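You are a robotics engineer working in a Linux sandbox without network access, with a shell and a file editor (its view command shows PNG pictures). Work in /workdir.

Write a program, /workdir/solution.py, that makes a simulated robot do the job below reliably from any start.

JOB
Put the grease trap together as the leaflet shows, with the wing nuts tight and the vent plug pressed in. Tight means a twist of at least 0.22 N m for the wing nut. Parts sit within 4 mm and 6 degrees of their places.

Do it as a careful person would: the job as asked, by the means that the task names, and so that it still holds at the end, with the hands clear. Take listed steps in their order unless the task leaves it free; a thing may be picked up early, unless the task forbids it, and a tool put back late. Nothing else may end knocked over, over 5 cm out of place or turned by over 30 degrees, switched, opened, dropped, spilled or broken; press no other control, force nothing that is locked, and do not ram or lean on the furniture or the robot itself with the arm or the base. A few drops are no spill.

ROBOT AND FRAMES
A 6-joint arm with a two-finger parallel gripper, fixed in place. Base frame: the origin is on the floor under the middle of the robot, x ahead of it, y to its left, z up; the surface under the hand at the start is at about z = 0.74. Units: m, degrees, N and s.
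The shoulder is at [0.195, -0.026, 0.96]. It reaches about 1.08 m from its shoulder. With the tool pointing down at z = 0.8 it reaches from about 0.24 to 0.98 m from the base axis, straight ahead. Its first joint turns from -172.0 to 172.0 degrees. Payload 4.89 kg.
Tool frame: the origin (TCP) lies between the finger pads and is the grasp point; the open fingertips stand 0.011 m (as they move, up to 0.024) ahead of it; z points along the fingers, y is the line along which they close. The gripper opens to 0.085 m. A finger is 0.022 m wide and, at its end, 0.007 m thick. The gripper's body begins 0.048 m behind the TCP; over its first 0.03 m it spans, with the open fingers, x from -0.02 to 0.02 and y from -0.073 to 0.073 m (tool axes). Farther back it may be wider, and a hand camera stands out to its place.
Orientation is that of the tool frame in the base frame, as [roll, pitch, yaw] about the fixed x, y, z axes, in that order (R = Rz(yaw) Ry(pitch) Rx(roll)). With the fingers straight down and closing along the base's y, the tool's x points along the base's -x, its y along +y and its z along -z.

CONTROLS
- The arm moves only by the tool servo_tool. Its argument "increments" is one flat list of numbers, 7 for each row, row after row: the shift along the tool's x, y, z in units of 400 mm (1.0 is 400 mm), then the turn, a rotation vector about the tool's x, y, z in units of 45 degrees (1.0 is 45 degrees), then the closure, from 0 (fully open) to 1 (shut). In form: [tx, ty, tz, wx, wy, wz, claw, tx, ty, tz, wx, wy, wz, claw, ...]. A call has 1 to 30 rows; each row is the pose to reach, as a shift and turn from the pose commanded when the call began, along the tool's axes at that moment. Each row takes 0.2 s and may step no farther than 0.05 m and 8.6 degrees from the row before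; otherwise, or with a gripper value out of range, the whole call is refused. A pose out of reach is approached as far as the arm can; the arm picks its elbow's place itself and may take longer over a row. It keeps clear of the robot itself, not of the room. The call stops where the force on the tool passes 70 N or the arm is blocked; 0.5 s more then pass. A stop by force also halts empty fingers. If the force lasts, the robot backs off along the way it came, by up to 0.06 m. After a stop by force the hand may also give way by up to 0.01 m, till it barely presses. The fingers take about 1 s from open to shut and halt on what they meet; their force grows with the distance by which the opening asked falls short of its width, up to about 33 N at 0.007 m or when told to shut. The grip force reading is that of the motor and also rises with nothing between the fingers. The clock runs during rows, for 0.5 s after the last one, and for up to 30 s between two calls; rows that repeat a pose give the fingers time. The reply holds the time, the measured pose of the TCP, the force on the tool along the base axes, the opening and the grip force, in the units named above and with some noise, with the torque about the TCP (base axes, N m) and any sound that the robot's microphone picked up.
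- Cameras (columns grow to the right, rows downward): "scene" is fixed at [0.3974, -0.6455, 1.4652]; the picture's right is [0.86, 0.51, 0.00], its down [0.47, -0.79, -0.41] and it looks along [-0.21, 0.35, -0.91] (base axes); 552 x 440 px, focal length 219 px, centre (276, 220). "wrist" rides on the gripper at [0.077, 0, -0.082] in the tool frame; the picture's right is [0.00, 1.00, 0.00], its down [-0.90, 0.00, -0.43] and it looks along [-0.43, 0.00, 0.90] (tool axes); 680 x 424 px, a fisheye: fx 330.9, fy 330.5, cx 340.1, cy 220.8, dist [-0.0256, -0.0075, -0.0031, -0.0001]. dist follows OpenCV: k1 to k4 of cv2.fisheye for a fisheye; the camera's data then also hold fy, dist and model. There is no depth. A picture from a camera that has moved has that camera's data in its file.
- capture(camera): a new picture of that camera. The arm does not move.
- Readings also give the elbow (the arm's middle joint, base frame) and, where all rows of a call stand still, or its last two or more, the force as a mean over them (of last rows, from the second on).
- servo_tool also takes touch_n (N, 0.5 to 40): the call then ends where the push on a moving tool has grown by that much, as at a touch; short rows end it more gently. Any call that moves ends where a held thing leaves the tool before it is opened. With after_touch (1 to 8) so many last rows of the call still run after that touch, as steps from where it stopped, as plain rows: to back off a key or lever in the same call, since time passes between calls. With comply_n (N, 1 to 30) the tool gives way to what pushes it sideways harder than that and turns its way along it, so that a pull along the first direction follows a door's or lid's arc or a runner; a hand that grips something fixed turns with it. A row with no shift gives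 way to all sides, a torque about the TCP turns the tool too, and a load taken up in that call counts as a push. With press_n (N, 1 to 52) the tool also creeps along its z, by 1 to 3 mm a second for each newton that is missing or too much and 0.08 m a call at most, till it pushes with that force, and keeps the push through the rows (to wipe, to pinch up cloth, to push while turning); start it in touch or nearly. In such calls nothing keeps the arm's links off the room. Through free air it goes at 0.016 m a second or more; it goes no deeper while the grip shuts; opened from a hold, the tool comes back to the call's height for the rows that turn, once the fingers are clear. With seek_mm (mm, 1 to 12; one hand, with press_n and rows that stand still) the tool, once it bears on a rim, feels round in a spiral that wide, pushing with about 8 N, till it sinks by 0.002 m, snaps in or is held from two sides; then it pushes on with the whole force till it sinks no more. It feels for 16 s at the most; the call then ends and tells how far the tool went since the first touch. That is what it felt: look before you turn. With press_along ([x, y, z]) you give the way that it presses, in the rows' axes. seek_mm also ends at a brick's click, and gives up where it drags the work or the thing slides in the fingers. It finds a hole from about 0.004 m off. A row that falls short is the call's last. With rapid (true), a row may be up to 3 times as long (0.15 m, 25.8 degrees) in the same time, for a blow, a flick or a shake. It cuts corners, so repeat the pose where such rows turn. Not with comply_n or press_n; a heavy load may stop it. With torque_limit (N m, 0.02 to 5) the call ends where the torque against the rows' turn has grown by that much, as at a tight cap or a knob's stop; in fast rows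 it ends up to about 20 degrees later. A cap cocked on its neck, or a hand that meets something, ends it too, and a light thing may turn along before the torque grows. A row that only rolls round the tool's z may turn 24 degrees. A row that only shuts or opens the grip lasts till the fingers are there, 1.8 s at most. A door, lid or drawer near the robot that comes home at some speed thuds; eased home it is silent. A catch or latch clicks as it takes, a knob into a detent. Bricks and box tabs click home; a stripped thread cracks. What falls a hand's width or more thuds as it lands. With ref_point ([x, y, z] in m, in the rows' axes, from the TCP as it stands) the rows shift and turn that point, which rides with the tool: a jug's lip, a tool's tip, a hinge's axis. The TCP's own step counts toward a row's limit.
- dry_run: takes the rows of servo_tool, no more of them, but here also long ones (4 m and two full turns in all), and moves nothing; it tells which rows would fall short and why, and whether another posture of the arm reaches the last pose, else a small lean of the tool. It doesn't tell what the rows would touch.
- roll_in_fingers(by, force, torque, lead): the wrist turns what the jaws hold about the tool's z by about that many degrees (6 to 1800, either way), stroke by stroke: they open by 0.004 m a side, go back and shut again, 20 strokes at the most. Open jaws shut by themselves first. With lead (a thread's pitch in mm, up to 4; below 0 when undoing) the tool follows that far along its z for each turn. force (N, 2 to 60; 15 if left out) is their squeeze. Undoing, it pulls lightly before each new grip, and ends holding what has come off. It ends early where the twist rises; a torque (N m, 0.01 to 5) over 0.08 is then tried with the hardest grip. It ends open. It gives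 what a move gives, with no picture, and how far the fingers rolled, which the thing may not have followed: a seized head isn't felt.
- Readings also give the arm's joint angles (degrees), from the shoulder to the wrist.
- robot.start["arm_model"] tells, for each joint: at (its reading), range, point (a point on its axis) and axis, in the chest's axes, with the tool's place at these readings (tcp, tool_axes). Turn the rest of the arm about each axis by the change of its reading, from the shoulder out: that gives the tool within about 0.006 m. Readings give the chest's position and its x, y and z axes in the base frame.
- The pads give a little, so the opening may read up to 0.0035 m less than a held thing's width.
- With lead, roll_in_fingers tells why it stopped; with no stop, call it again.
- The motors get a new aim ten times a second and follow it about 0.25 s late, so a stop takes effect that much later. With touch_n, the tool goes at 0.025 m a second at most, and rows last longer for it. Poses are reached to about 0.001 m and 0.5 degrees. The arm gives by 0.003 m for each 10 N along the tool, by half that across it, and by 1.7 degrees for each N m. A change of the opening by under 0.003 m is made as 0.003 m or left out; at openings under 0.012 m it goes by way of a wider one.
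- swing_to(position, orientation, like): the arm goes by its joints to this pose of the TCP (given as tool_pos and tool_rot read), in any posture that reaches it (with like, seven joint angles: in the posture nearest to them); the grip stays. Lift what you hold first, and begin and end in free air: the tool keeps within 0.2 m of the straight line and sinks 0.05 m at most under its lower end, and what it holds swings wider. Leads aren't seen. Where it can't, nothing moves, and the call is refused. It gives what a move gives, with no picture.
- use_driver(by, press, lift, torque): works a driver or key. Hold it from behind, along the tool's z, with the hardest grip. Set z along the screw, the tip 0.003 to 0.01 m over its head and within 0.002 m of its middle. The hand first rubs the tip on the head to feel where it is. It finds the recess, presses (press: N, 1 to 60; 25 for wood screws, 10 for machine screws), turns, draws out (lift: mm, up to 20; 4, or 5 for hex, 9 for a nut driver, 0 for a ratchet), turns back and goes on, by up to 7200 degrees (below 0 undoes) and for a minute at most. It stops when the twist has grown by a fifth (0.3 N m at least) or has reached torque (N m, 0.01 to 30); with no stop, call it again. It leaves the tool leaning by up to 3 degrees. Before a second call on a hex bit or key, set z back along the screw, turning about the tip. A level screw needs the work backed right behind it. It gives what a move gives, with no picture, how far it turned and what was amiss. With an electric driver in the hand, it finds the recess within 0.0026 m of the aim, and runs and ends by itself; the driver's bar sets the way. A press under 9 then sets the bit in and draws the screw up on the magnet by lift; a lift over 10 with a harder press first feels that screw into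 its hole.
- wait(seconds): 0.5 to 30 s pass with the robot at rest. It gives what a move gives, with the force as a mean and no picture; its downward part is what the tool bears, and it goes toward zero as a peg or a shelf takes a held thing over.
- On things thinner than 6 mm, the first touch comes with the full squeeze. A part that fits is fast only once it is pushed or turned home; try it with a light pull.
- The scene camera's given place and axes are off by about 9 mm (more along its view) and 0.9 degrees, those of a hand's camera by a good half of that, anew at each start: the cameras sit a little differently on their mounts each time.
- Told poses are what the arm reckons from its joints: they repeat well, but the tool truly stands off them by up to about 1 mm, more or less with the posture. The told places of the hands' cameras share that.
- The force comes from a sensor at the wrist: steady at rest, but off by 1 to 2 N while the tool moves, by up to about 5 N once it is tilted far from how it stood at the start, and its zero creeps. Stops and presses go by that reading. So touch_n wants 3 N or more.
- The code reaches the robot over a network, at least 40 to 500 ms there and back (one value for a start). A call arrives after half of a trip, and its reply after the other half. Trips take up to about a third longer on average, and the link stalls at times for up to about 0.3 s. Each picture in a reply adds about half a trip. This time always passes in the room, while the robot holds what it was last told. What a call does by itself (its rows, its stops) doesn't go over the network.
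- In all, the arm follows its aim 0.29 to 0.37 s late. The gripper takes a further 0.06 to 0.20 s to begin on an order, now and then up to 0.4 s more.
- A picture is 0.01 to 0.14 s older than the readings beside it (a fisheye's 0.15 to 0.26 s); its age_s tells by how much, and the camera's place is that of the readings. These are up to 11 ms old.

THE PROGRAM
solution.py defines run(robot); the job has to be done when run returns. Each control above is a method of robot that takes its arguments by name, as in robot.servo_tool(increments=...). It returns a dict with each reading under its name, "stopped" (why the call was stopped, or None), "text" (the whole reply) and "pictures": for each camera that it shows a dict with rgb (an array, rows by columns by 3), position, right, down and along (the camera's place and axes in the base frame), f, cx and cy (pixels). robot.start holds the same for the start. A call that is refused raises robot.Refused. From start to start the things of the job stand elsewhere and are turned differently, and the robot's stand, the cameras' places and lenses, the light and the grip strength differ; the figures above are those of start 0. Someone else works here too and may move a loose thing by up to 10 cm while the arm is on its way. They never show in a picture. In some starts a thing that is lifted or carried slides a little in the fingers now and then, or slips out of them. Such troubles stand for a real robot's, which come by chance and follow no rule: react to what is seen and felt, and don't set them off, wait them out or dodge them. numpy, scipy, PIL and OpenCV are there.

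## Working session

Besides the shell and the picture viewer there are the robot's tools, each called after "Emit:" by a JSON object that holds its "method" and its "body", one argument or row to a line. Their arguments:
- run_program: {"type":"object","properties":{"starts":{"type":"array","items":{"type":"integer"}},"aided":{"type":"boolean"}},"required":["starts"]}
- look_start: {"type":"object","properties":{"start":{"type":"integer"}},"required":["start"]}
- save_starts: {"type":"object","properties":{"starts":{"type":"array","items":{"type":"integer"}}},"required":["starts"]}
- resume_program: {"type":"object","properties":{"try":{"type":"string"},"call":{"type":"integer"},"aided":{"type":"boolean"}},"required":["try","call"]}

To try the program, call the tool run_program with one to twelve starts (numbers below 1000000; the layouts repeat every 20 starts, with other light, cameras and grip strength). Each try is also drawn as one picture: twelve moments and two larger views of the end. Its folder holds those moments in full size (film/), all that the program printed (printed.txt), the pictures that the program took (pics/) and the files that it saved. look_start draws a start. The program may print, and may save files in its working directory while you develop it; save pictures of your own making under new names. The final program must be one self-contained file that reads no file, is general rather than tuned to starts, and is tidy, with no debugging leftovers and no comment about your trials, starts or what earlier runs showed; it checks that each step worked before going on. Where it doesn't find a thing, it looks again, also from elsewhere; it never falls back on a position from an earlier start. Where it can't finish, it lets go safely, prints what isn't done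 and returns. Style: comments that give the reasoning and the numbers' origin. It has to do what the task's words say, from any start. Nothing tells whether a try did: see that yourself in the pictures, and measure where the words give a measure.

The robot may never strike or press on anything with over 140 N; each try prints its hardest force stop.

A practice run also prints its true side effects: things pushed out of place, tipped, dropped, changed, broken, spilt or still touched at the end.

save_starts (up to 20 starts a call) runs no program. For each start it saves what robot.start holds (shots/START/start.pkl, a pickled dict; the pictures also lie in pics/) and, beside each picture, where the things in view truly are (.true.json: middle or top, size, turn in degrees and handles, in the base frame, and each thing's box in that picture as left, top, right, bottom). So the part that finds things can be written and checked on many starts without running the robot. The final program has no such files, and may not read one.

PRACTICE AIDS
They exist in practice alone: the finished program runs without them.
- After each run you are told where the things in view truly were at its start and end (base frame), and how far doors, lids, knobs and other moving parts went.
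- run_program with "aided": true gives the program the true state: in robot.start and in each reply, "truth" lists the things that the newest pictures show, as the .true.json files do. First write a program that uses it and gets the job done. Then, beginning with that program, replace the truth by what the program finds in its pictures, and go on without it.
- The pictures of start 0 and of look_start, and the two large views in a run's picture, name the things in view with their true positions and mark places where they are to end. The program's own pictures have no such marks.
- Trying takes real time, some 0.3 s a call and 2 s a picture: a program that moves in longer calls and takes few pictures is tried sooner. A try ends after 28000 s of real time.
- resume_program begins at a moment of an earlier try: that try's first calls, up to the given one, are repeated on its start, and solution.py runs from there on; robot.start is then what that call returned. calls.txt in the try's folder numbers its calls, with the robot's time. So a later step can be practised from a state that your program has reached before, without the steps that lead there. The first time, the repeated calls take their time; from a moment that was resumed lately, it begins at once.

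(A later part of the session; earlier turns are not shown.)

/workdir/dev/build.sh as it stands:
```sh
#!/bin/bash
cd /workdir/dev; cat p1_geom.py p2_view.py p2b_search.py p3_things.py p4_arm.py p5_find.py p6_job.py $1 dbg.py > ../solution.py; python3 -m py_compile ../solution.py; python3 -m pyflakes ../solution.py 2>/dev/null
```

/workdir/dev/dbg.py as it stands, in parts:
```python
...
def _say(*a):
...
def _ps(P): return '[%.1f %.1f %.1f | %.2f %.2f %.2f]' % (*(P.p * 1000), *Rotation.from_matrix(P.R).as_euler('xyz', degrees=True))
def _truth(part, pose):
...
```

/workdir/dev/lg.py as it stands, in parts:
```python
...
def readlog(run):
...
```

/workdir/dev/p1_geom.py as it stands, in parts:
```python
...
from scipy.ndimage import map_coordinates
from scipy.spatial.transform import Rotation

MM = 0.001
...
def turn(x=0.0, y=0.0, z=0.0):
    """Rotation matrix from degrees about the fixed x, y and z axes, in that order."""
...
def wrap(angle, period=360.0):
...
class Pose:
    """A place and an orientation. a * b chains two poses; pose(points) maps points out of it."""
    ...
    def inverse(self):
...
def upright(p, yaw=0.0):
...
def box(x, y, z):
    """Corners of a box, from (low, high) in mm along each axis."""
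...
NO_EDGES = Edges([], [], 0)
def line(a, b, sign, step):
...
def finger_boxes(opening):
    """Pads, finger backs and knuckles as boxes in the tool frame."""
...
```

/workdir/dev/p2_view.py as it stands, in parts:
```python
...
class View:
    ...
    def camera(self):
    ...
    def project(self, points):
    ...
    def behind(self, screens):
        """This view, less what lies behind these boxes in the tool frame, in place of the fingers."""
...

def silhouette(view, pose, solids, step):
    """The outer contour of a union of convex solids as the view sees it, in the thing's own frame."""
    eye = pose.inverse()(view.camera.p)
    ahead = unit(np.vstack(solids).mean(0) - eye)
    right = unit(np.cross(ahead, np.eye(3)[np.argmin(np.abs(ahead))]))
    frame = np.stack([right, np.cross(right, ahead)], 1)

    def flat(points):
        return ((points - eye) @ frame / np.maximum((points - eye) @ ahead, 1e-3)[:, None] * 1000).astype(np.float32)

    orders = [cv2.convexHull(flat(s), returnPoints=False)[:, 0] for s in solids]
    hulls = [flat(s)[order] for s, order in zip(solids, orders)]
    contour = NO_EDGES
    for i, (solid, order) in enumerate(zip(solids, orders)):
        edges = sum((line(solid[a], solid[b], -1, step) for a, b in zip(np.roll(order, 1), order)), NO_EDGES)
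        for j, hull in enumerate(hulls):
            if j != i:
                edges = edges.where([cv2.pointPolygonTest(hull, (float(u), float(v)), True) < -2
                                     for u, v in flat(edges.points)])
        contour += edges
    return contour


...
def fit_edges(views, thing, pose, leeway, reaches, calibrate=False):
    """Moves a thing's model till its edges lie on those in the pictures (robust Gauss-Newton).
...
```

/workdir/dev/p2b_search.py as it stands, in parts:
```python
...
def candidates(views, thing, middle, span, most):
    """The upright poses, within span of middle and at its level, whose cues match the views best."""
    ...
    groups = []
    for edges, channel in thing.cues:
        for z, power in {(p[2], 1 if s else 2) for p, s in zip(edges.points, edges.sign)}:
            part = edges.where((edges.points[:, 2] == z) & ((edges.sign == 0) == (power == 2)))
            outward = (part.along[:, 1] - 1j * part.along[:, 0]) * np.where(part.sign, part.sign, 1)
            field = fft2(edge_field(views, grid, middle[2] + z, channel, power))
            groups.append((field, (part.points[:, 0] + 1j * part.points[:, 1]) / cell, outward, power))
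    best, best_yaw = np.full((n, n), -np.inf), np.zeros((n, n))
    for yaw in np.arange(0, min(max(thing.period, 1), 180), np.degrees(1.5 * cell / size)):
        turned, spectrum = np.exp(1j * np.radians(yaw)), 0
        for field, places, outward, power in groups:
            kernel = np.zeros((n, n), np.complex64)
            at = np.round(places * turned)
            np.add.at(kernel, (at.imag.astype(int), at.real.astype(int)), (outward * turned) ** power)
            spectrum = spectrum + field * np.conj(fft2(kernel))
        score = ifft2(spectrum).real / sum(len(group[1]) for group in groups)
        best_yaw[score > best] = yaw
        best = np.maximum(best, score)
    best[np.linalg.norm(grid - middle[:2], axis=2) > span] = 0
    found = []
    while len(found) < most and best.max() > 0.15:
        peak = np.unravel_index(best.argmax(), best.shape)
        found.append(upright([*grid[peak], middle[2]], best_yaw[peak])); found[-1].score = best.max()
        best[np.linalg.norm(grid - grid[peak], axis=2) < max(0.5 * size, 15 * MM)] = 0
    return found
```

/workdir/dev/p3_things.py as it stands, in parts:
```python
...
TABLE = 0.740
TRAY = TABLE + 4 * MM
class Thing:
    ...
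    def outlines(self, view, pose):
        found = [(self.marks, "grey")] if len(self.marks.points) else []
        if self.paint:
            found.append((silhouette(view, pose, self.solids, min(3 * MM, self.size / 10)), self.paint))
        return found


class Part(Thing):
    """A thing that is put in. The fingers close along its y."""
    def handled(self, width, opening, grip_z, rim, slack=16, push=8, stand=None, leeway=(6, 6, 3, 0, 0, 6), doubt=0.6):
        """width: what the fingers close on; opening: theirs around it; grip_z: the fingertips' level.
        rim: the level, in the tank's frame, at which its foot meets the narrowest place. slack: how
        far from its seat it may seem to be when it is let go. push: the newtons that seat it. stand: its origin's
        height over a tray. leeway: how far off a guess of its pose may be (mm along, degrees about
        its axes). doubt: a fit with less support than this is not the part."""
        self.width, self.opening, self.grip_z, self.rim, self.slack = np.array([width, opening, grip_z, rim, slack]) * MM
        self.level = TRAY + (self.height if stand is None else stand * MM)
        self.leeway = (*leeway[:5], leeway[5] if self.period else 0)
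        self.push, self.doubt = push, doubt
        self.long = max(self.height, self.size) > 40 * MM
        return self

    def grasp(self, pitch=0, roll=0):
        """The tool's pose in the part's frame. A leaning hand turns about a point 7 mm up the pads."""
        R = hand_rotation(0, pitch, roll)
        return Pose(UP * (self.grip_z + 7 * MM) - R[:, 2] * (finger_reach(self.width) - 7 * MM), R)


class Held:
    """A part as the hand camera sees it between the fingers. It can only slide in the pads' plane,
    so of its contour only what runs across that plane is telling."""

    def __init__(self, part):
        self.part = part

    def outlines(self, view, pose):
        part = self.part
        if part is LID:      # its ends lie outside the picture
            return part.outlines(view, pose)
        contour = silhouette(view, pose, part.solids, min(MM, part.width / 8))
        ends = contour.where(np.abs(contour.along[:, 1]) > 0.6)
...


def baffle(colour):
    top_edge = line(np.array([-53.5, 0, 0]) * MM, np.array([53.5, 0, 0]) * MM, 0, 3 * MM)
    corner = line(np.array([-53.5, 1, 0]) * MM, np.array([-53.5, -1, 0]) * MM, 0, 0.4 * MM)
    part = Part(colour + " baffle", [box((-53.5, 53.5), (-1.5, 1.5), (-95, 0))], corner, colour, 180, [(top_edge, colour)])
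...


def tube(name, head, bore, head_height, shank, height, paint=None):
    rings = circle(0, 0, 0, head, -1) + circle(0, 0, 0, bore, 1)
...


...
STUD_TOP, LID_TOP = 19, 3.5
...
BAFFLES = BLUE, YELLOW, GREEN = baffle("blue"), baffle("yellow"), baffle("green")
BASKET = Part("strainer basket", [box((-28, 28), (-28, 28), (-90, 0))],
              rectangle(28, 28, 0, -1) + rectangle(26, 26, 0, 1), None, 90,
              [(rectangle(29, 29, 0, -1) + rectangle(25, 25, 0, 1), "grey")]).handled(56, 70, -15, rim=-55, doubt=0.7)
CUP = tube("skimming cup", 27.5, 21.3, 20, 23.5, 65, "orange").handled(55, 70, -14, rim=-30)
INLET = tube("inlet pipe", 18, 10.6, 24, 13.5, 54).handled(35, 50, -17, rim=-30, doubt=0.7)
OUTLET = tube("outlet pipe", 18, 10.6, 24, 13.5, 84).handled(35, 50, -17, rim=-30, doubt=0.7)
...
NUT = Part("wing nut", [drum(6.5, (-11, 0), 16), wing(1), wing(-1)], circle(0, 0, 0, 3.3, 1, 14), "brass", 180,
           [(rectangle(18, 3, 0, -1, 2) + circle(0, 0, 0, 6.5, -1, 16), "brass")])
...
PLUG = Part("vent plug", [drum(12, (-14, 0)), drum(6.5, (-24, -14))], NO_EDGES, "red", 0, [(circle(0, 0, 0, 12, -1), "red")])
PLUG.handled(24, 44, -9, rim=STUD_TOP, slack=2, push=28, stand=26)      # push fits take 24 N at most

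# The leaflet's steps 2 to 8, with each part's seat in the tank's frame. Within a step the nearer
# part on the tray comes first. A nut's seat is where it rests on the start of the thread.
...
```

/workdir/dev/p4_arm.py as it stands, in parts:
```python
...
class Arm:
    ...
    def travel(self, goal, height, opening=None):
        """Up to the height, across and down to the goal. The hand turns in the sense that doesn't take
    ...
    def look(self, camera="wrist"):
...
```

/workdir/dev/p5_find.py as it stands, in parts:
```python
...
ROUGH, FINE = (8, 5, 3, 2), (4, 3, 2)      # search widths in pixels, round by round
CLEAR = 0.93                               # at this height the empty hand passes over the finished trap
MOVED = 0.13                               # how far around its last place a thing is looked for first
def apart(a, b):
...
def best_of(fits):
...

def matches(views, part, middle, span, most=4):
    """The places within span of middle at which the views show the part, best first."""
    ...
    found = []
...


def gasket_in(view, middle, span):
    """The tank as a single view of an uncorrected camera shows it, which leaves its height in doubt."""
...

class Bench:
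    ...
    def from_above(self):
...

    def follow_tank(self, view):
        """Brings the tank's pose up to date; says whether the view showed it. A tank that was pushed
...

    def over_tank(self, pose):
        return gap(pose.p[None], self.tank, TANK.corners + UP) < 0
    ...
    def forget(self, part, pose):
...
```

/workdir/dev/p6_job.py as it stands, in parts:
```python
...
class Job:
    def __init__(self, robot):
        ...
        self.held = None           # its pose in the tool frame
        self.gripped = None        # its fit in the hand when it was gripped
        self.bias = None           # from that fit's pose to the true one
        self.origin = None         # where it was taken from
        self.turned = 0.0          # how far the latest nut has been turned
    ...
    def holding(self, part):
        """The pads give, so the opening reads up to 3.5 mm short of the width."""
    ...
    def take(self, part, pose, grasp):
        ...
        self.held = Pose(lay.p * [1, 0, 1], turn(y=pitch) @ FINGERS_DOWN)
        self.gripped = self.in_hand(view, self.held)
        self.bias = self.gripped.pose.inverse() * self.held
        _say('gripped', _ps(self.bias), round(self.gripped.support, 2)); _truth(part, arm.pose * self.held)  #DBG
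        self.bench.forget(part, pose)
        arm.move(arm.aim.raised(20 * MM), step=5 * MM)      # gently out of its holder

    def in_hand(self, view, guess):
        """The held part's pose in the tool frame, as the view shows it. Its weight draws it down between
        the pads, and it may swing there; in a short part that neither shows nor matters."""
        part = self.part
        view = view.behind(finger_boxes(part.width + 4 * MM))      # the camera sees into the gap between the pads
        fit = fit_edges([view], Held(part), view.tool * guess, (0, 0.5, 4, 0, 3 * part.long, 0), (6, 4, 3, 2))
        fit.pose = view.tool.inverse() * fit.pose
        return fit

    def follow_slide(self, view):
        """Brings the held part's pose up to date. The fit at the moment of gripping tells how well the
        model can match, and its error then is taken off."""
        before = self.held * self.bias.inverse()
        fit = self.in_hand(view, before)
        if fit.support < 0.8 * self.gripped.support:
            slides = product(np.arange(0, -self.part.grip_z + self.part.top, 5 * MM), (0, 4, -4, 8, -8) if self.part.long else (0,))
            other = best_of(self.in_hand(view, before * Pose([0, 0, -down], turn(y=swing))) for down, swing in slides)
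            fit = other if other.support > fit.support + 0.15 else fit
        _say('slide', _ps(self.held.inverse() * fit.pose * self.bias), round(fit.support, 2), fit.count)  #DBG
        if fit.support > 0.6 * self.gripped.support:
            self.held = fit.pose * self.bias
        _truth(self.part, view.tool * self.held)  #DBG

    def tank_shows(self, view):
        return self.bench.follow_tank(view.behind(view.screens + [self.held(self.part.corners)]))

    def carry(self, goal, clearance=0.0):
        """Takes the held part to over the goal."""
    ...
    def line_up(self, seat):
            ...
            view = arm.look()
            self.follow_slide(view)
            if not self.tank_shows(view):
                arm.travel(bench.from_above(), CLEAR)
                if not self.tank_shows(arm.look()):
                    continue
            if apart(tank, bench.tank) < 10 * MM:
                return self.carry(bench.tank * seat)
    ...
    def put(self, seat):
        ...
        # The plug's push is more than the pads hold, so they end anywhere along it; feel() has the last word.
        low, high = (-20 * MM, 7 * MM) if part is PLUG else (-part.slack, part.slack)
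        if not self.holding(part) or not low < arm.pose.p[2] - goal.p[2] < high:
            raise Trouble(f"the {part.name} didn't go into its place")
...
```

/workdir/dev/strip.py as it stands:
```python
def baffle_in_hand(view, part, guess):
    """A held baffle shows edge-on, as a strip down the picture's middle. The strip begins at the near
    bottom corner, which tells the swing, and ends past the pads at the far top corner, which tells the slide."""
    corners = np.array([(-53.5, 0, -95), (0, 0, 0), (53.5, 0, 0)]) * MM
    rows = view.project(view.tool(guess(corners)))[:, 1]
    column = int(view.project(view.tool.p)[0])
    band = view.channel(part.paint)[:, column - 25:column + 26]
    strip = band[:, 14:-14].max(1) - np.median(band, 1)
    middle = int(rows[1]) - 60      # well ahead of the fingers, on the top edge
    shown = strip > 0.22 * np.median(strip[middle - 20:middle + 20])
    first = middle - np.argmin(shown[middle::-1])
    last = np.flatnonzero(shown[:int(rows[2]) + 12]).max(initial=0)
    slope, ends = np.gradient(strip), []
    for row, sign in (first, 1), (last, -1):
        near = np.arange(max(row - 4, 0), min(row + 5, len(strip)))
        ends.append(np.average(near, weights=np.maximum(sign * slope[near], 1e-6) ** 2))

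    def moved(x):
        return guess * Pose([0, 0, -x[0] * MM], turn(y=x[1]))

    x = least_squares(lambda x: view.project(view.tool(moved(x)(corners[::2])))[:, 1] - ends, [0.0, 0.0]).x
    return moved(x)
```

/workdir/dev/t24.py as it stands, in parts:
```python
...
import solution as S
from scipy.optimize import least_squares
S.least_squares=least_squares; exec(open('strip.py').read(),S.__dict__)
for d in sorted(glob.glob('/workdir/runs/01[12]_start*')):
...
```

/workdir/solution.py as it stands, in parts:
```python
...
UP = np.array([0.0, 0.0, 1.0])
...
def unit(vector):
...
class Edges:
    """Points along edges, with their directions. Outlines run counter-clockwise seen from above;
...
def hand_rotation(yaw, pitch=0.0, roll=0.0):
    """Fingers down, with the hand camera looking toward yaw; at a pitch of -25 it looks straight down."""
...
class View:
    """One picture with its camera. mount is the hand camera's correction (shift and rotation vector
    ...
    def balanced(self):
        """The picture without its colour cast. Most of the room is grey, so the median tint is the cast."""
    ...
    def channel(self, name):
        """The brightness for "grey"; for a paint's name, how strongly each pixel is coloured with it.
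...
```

```bash
cd /workdir/dev; python3 - <<'E'
import numpy as np,re,cv2
from lg import readlog
import solution as S
L=readlog('011_start0'); txt=open('/workdir/runs/011_start0/calls.log').read().split('\n'); n=0;k=[]
for l in txt:
    if l[:1].isdigit(): n=int(l.split()[0])
    if l.startswith(('# slide','# gripped')): k.append(n)
for i in k[4:6]:
    v=S.View(L[i][2]['pictures']['wrist']); rgb=v.picture['rgb']; b=v.balanced()
    for r in (130,200,380):
        c=325+np.argmax((rgb[r,325:355,2].astype(int)-rgb[r,325:355,0])); print(i,r,c,rgb[r,c],b[r,c].round(),cv2.cvtColor(b[r:r+1,c:c+1],cv2.COLOR_RGB2HSV)[0,0].round(2),v.channel('blue')[r,c].round())
cv2.imwrite('/workdir/v/a.png',np.hstack([L[i][2]['pictures']['wrist']['rgb'][:,200:480,::-1] for i in k[4:6]]))
E
```

```text
61 130 340 [4 5 6] [4. 5. 6.] [2.1583e+02 2.1000e-01 5.6200e+00] 1.0
61 200 334 [5 6 7] [6. 6. 8.] [2.2151e+02 2.1000e-01 7.5400e+00] 2.0
61 380 325 [17 18 16] [17. 17. 16.] [7.605e+01 7.000e-02 1.706e+01] 0.0
64 130 339 [66 64 61] [74. 73. 72.] [1.140e+01 2.000e-02 7.395e+01] 0.0
64 200 338 [70 69 68] [67. 68. 69.] [2.1753e+02 2.0000e-02 6.9070e+01] 2.0
64 380 325 [11 12 13] [11. 13. 13.] [1.9133e+02 1.4000e-01 1.3350e+01] 0.0
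```

View /workdir/v/a.png

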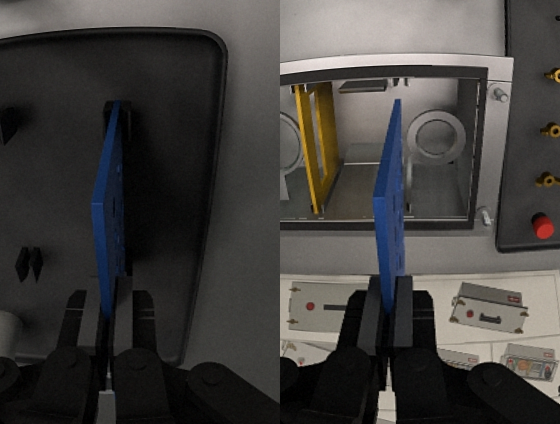

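```bash
cd /workdir/dev; python3 - <<'E'
def edit(f,*pairs):
    s=open(f).read()
    for a,b in pairs:
        assert s.count(a)==1,(f,s.count(a),a); s=s.replace(a,b)
    open(f,'w').write(s)
open('/workdir/dev/ed.py','w').write('''def edit(f,*pairs):
    s=open(f).read()
    for a,b in pairs:
        assert s.count(a)==1,(f,s.count(a),a); s=s.replace(a,b)
    open(f,'w').write(s)
def between(f,a,b,new):
    s=open(f).read(); i=s.index(a); j=s.index(b,i); open(f,'w').write(s[:i]+new+s[j:])
''')
from ed import between
strip='''def baffle_in_hand(view, part, guess):
    """A held baffle shows edge-on, as a strip down the picture. The strip begins at the near bottom corner,
    which tells the swing. Unless a finger hides it, it ends at the far top corner, which tells the slide."""
    corners = np.array([(-53.5, 0, -95), (53.5, 0, 0), (-53.5, 0, 0)]) * MM
    columns, rows = view.project(view.tool(guess(corners))).astype(int).T
    band = view.channel(part.paint)[:, columns.min() - 30:columns.max() + 31]
    strip = band[:, 22:-22].max(1) - np.median(band, 1)
    middle = rows[2] + 40      # on the top edge, ahead of the fingers
    shown = strip > 0.22 * np.median(strip[middle - 20:middle + 20])
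    first = middle - np.argmin(shown[middle::-1])
    last = np.flatnonzero(shown[:rows[1] + 12]).max(initial=0)
    slope, ends = np.gradient(strip), []
    for row, sign in (first, 1), (last, -1):
        near = np.arange(max(row - 4, 0), min(row + 5, len(strip)))
        ends.append(np.average(near, weights=np.maximum(sign * slope[near], 1e-6) ** 2))
    seen = np.array([abs(first - rows[0]) < 45, rows[1] - last < 35])

    def moved(x):
        return guess * Pose([0, 0, -x[0] * MM], turn(y=x[1]))

    def misses(x):
        return np.r_[(view.project(view.tool(moved(x)(corners[:2])))[:, 1] - ends) * seen, 0.1 * x[0], 0.02 * x[1]]

    return moved(least_squares(misses, [0.0, 0.0]).x)


'''
open('strip.py','w').write(strip)
edit('p1_geom.py',("from scipy.spatial","from scipy.optimize import least_squares\nfrom scipy.spatial"))
edit('p5_find.py',("def gasket_in(",strip+"def gasket_in("))
between('p5_find.py','    def follow_tank(','    def over_tank(','''    def follow_tank(self, view, overview):
        """Brings the tank's pose up to date; says whether the view left no doubt. From near by, a tank
        that was pushed along its length still fits its long edges and one that wasn't may seem to fit
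        elsewhere, so only an overview may tell a new place."""
        thing, offset = self.landmark
        expected = self.tank * offset
        fit = fit_edges([view], thing, expected, (2, 2, 0, 0, 0, 0.5), FINE)
        other = best_of(fit_edges([view], thing, pose, (6, 6, 0, 0, 0, 3), FINE)
                        for pose in candidates([view], thing, expected.p, MOVED, 2))
        _say('follow', overview, _ps(expected.inverse() * fit.pose), round(fit.support, 2), fit.count, other and (_ps(expected.inverse() * other.pose), round(other.support, 2), other.count))  #DBG
        if other and other.count > 50 and other.support > max(fit.support + 0.08, 0.7) and apart(other.pose, fit.pose) > 2 * MM:
            if not overview:
                return False
            fit = other
        elif fit.count < 40 or fit.support < 0.5:
            return False
        elif overview and apart(fit.pose, expected) < 3 * MM:      # less than a view from so far can be off
            return True
        pose = upright(fit.pose.p, expected.yaw + wrap(fit.pose.yaw - expected.yaw, 180))
        self.tank = pose * offset.inverse()
        return True

''')
between('p3_things.py','    corner = line(','def tube(','''    part = Part(colour + " baffle", [box((-53.5, 53.5), (-1.5, 1.5), (-95, 0))], NO_EDGES, colour, 180, [(top_edge, colour)])
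    return part.handled(3, 20, -21, rim=0, leeway=(6, 6, 1, 2, 0, 6))


''')
between('p6_job.py','        self.gripped = self.in_hand(','        self.bench.forget(part, pose)\n        arm.move','''        self.match = 0.0
        self.bias = self.in_hand(view, self.held).inverse() * self.held
        _say('gripped', _ps(self.bias), round(self.match, 2)); _truth(part, arm.pose * self.held)  #DBG
''')
between('p6_job.py','    def in_hand(','    def carry(','''    def in_hand(self, view, guess):
        """The held part's pose in the tool frame, as the view shows it. Its weight draws it down between
        the pads, and it may swing there; in a short part that neither shows nor matters."""
        part = self.part
        if part in BAFFLES:
            return baffle_in_hand(view, part, guess)
        view = view.behind(finger_boxes(part.width + 4 * MM))      # the camera sees into the gap between the pads

        def fit_from(down, swing):
            pose = view.tool * guess * Pose([0, 0, -down], turn(y=swing))
            return fit_edges([view], Held(part), pose, (0, 0.5, 4, 0, 3 * part.long, 0), (6, 4, 3, 2))

        # The fit at the moment of gripping tells how well the model can match.
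        fit = fit_from(0, 0)
        self.match = self.match or fit.support
        if fit.support < 0.8 * self.match:
            slides = product(np.arange(0, part.top - part.grip_z, 5 * MM), (0, 4, -4, 8, -8) if part.long else (0,))
            other = best_of(fit_from(*slide) for slide in slides)
            fit = other if other.support > fit.support + 0.15 else fit
        _say('  in hand', round(fit.support, 2), fit.count)  #DBG
        return view.tool.inverse() * fit.pose if fit.support > 0.6 * self.match else guess

    def tank_shows(self, view, overview):
        return self.bench.follow_tank(view.behind(view.screens + [self.held(self.part.corners)]), overview)

''')
edit('p6_job.py',('''            self.follow_slide(view)
            if not self.tank_shows(view):
                arm.travel(bench.from_above(), CLEAR)
                if not self.tank_shows(arm.look()):
                    continue
            if apart(tank, bench.tank) < 10 * MM:''','''            _was = self.held  #DBG
            self.held = self.in_hand(view, self.held * self.bias.inverse()) * self.bias
            _say('slide', _ps(_was.inverse() * self.held)); _truth(part, view.tool * self.held)  #DBG
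            if not self.tank_shows(view, False):
                arm.travel(bench.from_above(), CLEAR)
                if not self.tank_shows(arm.look(), True):
                    continue
            if apart(tank, bench.tank) < 3 * MM:'''),
('''        self.gripped = None        # its fit in the hand when it was gripped
        self.bias = None           # from that fit's pose to the true one
''','''        self.bias = None           # from its pose as the hand camera shows it to the true one
        self.match = 0.0           # the support of its fit in the hand when it was gripped
'''),
('''        low, high = (-20 * MM, 7 * MM) if part is PLUG else (-part.slack, part.slack)
        if not self.holding(part) or not low < arm.pose.p[2] - goal.p[2] < high:''','''        deepest = 20 * MM if part is PLUG else part.slack
        if not self.holding(part) or not -deepest < arm.pose.p[2] - goal.p[2] < part.slack:'''))
edit('p3_things.py',("rim=STUD_TOP, slack=2, push=28","rim=STUD_TOP, slack=3, push=28"))
E
./build.sh; python3 t24.py 2>&1 | grep -E "_start0|_start9|start3[3568]|Err" | cut -c1-200; cd ../runs; cat 01[12]_start*/calls.log | python3 -c "
import sys,re,collections
R=collections.defaultdict(list); L=sys.stdin.read().split('\n')
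for i,l in enumerate(L):
    if l.startswith('# plan'): p=l.split()[2]
    if l.startswith('# slide') and 'truth-est' in L[i+1] and p not in('blue','green','yellow'):
        v=[float(x) for x in re.findall(r'-?\d[\d.]*',l)]; t=[float(x) for x in re.findall(r'-?\d[\d.]*',L[i+1].split(']')[0])]
        R[p].append(1)
        if max(map(abs,t))>2.5 or abs(v[2])>2.5 or abs(v[4])>1.5: print(p,'z',v[2],'sw',v[4],'sup',v[6],'err',t,L[i+1].split(']')[1].strip())
print({k:len(v) for k,v in R.items()})" | cut -c1-120
```

```text
_start0 | y b-0.1,-0.8 -0.2/0.0(-1 1 t0) | g b0.8,-0.5 0.2/0.1(-1 -0 t0) | b b-0.0,-0.6 -0.0/0.2(-1 -2 t0)
_start9 | y b1.1,0.8 -0.4/0.1(0 -0 t0) | g b-0.2,0.6 -5.4/-0.0(0 0 t0) | b b-0.2,1.1 0.2/0.1(1 1 t0)
start33 | y b0.7,0.7 0.3/-0.1(0 -1 t0) | g b-0.1,0.5 | g b-0.3,0.6 -4.0/-0.2(1 1 t0) | b b-0.3,0.7 -3.8/-0.1(-0 1 t1)
start35 | y b0.0,0.5 0.1/-0.3(-0 -0 t0) | g b-0.1,0.4 0.1/-0.3(-1 1 t0) | b b-0.5,0.4 -1.8/-0.3(-1 3 t0)
start36 | y b0.5,-0.2 0.1/0.2(-0 0 t0) | g b0.3,-0.4 -0.2/0.1(-1 0 t0) -0.6/10.4(1 1 t15) -1.5/12.6(1 2 t18) -2.7/15.1(1 3 t22) -0.7/19.1(4 -1 t23)
start38 | y b-0.4,0.2 -2.5/-0.1(-0 1 t0) | g b-0.3,0.7 0.0/0.1(1 1 t0) | b b-0.2,0.5 -6.9/-0.2(0 0 t0) -13.2/-5.1(-1 1 t13) -12.6/-8.5(-1 1 t17) -10.4/-8.0(2 -1 t28) -9.0/-7.8(3 -2 t30)
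wing z -0.2 sw 8.0 sup 0.74 err [1.0, 1.0, 0.0] yaw -0 tilt 0 est tilt 8
wing z 0.4 sw -8.0 sup 0.66 err [-0.0, 1.0, -1.0] yaw -0 tilt 0 est tilt 8
vent z 1.0 sw 0.0 sup 0.0 err [-0.0, 1.0, 13.0] tilt 1 est tilt 0
vent z 4.0 sw 0.0 sup 0.02 err [-1.0, 1.0, 12.0] tilt 1 est tilt 0
vent z 0.8 sw 0.0 sup 0.0 err [-0.0, 1.0, 13.0] tilt 2 est tilt 0
vent z 1.0 sw 0.0 sup 0.0 err [-0.0, 1.0, 13.0] tilt 3 est tilt 0
vent z 0.4 sw 0.0 sup 0.06 err [2.0, -0.0, 13.0] tilt 1 est tilt 0
vent z 1.0 sw 0.0 sup 0.11 err [2.0, 0.0, 13.0] tilt 1 est tilt 0
vent z 1.1 sw 0.0 sup 0.04 err [1.0, -0.0, 13.0] tilt 1 est tilt 0
vent z -9.1 sw 8.0 sup 0.17 err [2.0, -0.0, 14.0] tilt 2 est tilt 0
wing z 1.0 sw 8.0 sup 0.78 err [0.0, 1.0, -2.0] yaw -1 tilt 10 est tilt 8
wing z 0.4 sw 8.0 sup 0.57 err [-2.0, 0.0, 1.0] yaw 0 tilt 6 est tilt 8
lid z -6.4 sw -0.14 sup 0.94 err [1.0, -1.0, 1.0] yaw 0 tilt 1 est tilt 0
wing z -0.2 sw 0.0 sup 0.33 err [-4.0, 1.0, 0.0] yaw 1 tilt 14 est tilt 1
wing z 0.6 sw 0.0 sup 0.32 err [-5.0, 0.0, 2.0] yaw -0 tilt 16 est tilt 0
wing z 0.7 sw 0.0 sup 0.28 err [-5.0, 1.0, 3.0] yaw 0 tilt 13 est tilt 0
strainer z -7.3 sw 0.27 sup 0.77 err [1.0, 1.0, 0.0] yaw 0 tilt 0 est tilt 0
skimming z -0.1 sw 0.04 sup 0.78 err [-1.0, -3.0, 1.0] tilt 0 est tilt 0
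lid z -7.1 sw 0.05 sup 0.98 err [-0.0, -0.0, 1.0] yaw -0 tilt 0 est tilt 0
{'strainer': 17, 'skimming': 17, 'outlet': 16, 'inlet': 16, 'lid': 16, 'wing': 73, 'vent': 20}
```

```bash
cd /workdir/dev; cp p5_find.py old/p5_012.py; cp p6_job.py old/p6_012b.py; python3 - <<'E'
from ed import *
edit('p2_view.py',('''def silhouette(view, pose, solids, step):
    """The outer contour of a union of convex solids as the view sees it, in the thing's own frame."""
    eye = pose.inverse()(view.camera.p)
''','''def silhouette(eye, pose, solids, step):
    """The outer contour of a union of convex solids as it is seen from eye, in the thing's own frame."""
    eye = pose.inverse()(eye)
'''))
edit('p2b_search.py',("min(max(thing.period, 1), 180)","max(thing.period, 1)"),("; found[-1].score = best.max()",""))
edit('p3_things.py',("silhouette(view, pose, self.solids","silhouette(view.camera.p, pose, self.solids"),("silhouette(view, pose, part.solids","silhouette(view.camera.p, pose, part.solids"),
('''    def grasp(self, pitch=0, roll=0):''','''    def grasp(self, pitch=0):'''),("hand_rotation(0, pitch, roll)","hand_rotation(0, pitch)"),
('''        self.long = max''','''        self.inside = Pose()
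        self.long = max'''),
('''class Held:''','''class Fallen(Thing):
    """A part that has tipped over about its x, on a tray or on the table. inside is its pose in this upright frame."""

    def __init__(self, part, tilt):
        self.inside = Pose(R=turn(x=tilt)) * Pose(UP * (part.height - part.top) / 2)
        solids = [self.inside(solid) for solid in part.solids]
        self.step = min(3 * MM, part.size / 10)
        plan = silhouette(10 * UP, Pose(), solids, self.step)
        plan = Edges(plan.points * [1, 1, 0], unit(plan.along * [1, 1, 0]), -1 if part.paint else 0)
        super().__init__(part.name, solids, paint=part.paint, cues=[(plan, part.paint or "grey")])
        self.level, self.leeway, self.doubt = (TRAY + TABLE) / 2 + self.height, (6, 6, 3, 3, 0, 10), 0.6

    def outlines(self, view, pose):
        contour = silhouette(view.camera.p, pose, self.solids, self.step)
        return [(contour, self.paint) if self.paint else (Edges(contour.points, contour.along, 0), "grey")]


class Held:'''),
('''# The leaflet's steps''','''# The tilts at which a part that was dropped can come to rest, by its shape.
FALLEN = {part: [Fallen(part, tilt) for tilt in tilts] for part, tilts in
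          {BASKET: [90], CUP: [87], INLET: [86], OUTLET: [86], NUT: [90, 117], PLUG: [90, 180]}.items()}

# The leaflet's steps'''))
between('p5_find.py','def matches(','def baffle_in_hand','''def matches(views, shapes, middle, span, most=4):
    """The poses within span of middle in which the views show a part in one of its shapes, best first."""
    fits = [(fit_edges(views, shape, pose, shape.leeway, FINE), shape) for shape in shapes
            for pose in candidates(views, shape, np.r_[middle[:2], shape.level], span, most)]
    _say('matches', shapes[0].name, [(_ps(f.pose * s.inside), round(f.support, 2), f.count) for f, s in fits if f.support > 0.4])  #DBG
    found = []
    for fit, shape in sorted(fits, key=lambda pair: -pair[0].support):
        pose = fit.pose * shape.inside
        if fit.support > shape.doubt and fit.count > 20 and all(apart(pose, other) > 20 * MM for other in found):
            found.append(pose)
    return found


''')
E
./build.sh; cat > t25.py <<'E'
import sys,re,glob,numpy as np,time
from lg import readlog
import solution as S
def load(d):
    txt=open(f'/workdir/runs/{d}/calls.log').read().split('\n'); t=[l for l in txt if l.startswith('# tank [')]
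    mount=np.array([float(x) for x in re.findall(r'\((-?[\d.e-]+)\)',t[-1])]); L=readlog(d)
    lens=S.Pose(L[0][2]['tool_pos'],S.turn(*L[0][2]['tool_rot'])).inverse()*S.View(L[0][2]['pictures']['wrist']).told
    def view(n):
        pic=L[n][2]['pictures']['wrist']; return S.View(pic,mount,S.View(pic).told*lens.inverse(),0.085)
    return txt,L,view
def test(views,part,c,span,tr):
    out=[]
    for sh in [part]+S.FALLEN[part]:
        fits=[S.fit_edges(views,sh,p,sh.leeway,S.FINE) for p in S.candidates(views,sh,np.r_[c[:2],sh.level],span,4)]
        good=[];bad=[]
        for f in fits:
            P=f.pose*sh.inside; e=(P([0,0,(part.top-part.height)/2])-tr['centre'])*1e3
            (good if np.linalg.norm(e[:2])<15 else bad).append((round(float(f.support),2),int(np.linalg.norm(e)),int(np.degrees(np.arccos(P.R[2,2])))))
        out.append('%s/%s'%(max(good,default=''),max(bad,default=('',))[0]))
    return ' '.join(out)
if __name__=='__main__':
  for d in sys.argv[1:]:
    txt,L,view=load(d); n=0
    for l in txt:
        if l[:1].isdigit(): n=int(l.split()[0])
        if l.startswith('# DROP'):
            part=[p for p in dict(S.STEPS) if p.name in l][0]
            if part not in S.FALLEN: continue
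            c=np.array([float(x) for x in re.search(r'from \[([-\d.]+) ([-\d.]+)',l).groups()])/1e3
            tr=min((t for t in L[n][2]['truth'] if part.name in t['name']),key=lambda t:np.linalg.norm(t['centre'][:2]-c))
            print(part.name[:6],'tilt',tr['tilt'],test([view(n-2),view(n)],part,c,0.13,tr))
E
time python3 t25.py 012_start20 012_start22
```

```text
Traceback (most recent call last):
  File "/workdir/dev/t25.py", line 31, in <module>
    print(part.name[:6],'tilt',tr['tilt'],test([view(n-2),view(n)],part,c,0.13,tr))
                                          ~~~~^^^^^^^^^^^^^^^^^^^^^^^^^^^^^^^^^^^^
  File "/workdir/dev/t25.py", line 14, in test
    fits=[S.fit_edges(views,sh,p,sh.leeway,S.FINE) for p in S.candidates(views,sh,np.r_[c[:2],sh.level],span,4)]
                                                            ~~~~~~~~~~~~^^^^^^^^^^^^^^^^^^^^^^^^^^^^^^^^^^^^^^^
  File "/workdir/solution.py", line 470, in candidates
    score = ifft2(spectrum).real / sum(len(group[1]) for group in groups)
            ~~~~~^^^^^^^^^^
ValueError: axes exceeds dimensionality of input

real	0m1.346s
user	0m1.081s
sys	0m0.228s
```

```bash
cd /workdir/dev; ls -la; wc -l p*.py; cat build.sh; cat ed.py
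```

```text
total 312
drwxr-xr-x 3 agent agent  4096 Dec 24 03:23 .
drwxr-xr-x 9 agent agent  4096 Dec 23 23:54 ..
-rw-r--r-- 1 agent agent   777 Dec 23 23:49 G10.pkl
-rwxr-xr-x 1 agent agent   226 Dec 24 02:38 build.sh
-rw-r--r-- 1 agent agent   685 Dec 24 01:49 cl.py
-rw-r--r-- 1 agent agent  2475 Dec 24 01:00 dbg.py
-rw-r--r-- 1 agent agent  1645 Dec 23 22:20 e1.py
-rw-r--r-- 1 agent agent  2135 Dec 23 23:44 e2.py
-rw-r--r-- 1 agent agent  5381 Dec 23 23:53 e3.py
-rw-r--r-- 1 agent agent  2446 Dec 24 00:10 e4.py
-rw-r--r-- 1 agent agent  4854 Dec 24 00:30 e5.py
-rw-r--r-- 1 agent agent   206 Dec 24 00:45 e6.py
-rw-r--r-- 1 agent agent   263 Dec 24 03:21 ed.py
-rw-r--r-- 1 agent agent  2042 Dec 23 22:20 explib.py
-rw-r--r-- 1 agent agent  1553 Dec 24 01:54 hd.py
-rw-r--r-- 1 agent agent  1045 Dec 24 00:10 lg.py
-rw-r--r-- 1 agent agent  3241 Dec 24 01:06 m0.txt
-rw-r--r-- 1 agent agent  2715 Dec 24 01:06 m1.txt
-rw-r--r-- 1 agent agent  4613 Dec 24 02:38 mock.py
-rw-r--r-- 1 agent agent   669 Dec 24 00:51 mounts.pkl
-rw-r--r-- 1 agent agent   910 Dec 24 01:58 moved.py
drwxr-xr-x 2 agent agent  4096 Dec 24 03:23 old
-rw-r--r-- 1 agent agent  1093 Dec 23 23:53 ov.py
-rw-r--r-- 1 agent agent  8650 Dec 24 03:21 p1_geom.py
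-rw-r--r-- 1 agent agent  9966 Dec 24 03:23 p2_view.py
-rw-r--r-- 1 agent agent  3036 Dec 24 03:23 p2b_search.py
-rw-r--r-- 1 agent agent  8907 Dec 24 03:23 p3_things.py
-rw-r--r-- 1 agent agent  7619 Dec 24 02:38 p4_arm.py
-rw-r--r-- 1 agent agent 10798 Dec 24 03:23 p5_find.py
-rw-r--r-- 1 agent agent 18982 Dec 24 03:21 p6_job.py
-rw-r--r-- 1 agent agent   480 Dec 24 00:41 shots.py
-rw-r--r-- 1 agent agent   924 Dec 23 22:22 show.py
-rw-r--r-- 1 agent agent  1382 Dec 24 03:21 strip.py
-rw-r--r-- 1 agent agent   349 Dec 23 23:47 t1.py
-rw-r--r-- 1 agent agent   944 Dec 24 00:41 t10.py
-rw-r--r-- 1 agent agent   884 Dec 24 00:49 t11.py
-rw-r--r-- 1 agent agent  1592 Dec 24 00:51 t12.py
-rw-r--r-- 1 agent agent  1430 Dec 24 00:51 t13.py
-rw-r--r-- 1 agent agent   801 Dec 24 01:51 t14.py
-rw-r--r-- 1 agent agent  2011 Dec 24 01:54 t15.py
-rw-r--r-- 1 agent agent   636 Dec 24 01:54 t16.py
-rw-r--r-- 1 agent agent   745 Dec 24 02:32 t17.py
-rw-r--r-- 1 agent agent   631 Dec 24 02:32 t18.py
-rw-r--r-- 1 agent agent   617 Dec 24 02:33 t19.py
-rw-r--r-- 1 agent agent   254 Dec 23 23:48 t2.py
-rw-r--r-- 1 agent agent   573 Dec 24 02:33 t20.py
-rw-r--r-- 1 agent agent   613 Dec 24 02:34 t21.py
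-rw-r--r-- 1 agent agent   808 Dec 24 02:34 t22.py
-rw-r--r-- 1 agent agent   396 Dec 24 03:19 t23.py
-rw-r--r-- 1 agent agent  1726 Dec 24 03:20 t24.py
-rw-r--r-- 1 agent agent  1745 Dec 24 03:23 t25.py
-rw-r--r-- 1 agent agent  2280 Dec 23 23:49 t3.py
-rw-r--r-- 1 agent agent   574 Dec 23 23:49 t4.py
-rw-r--r-- 1 agent agent  1127 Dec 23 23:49 t5.py
-rw-r--r-- 1 agent agent  2848 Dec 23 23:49 t6.py
-rw-r--r-- 1 agent agent   590 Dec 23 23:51 t7.py
-rw-r--r-- 1 agent agent  1009 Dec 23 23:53 t8.py
-rw-r--r-- 1 agent agent   619 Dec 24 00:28 t9.py
-rw-r--r-- 1 agent agent  4771 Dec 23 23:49 vis.py
-rw-r--r-- 1 agent agent  1361 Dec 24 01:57 x1.py
-rw-r--r-- 1 agent agent  1555 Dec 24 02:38 x2.py
  232 p1_geom.py
  197 p2_view.py
   50 p2b_search.py
  153 p3_things.py
  156 p4_arm.py
  197 p5_find.py
  356 p6_job.py
 1341 total
#!/bin/bash
cd /workdir/dev; cat p1_geom.py p2_view.py p2b_search.py p3_things.py p4_arm.py p5_find.py p6_job.py $1 dbg.py > ../solution.py; python3 -m py_compile ../solution.py; python3 -m pyflakes ../solution.py 2>/dev/null
def edit(f,*pairs):
    s=open(f).read()
    for a,b in pairs:
        assert s.count(a)==1,(f,s.count(a),a); s=s.replace(a,b)
    open(f,'w').write(s)
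def between(f,a,b,new):
    s=open(f).read(); i=s.index(a); j=s.index(b,i); open(f,'w').write(s[:i]+new+s[j:])
```

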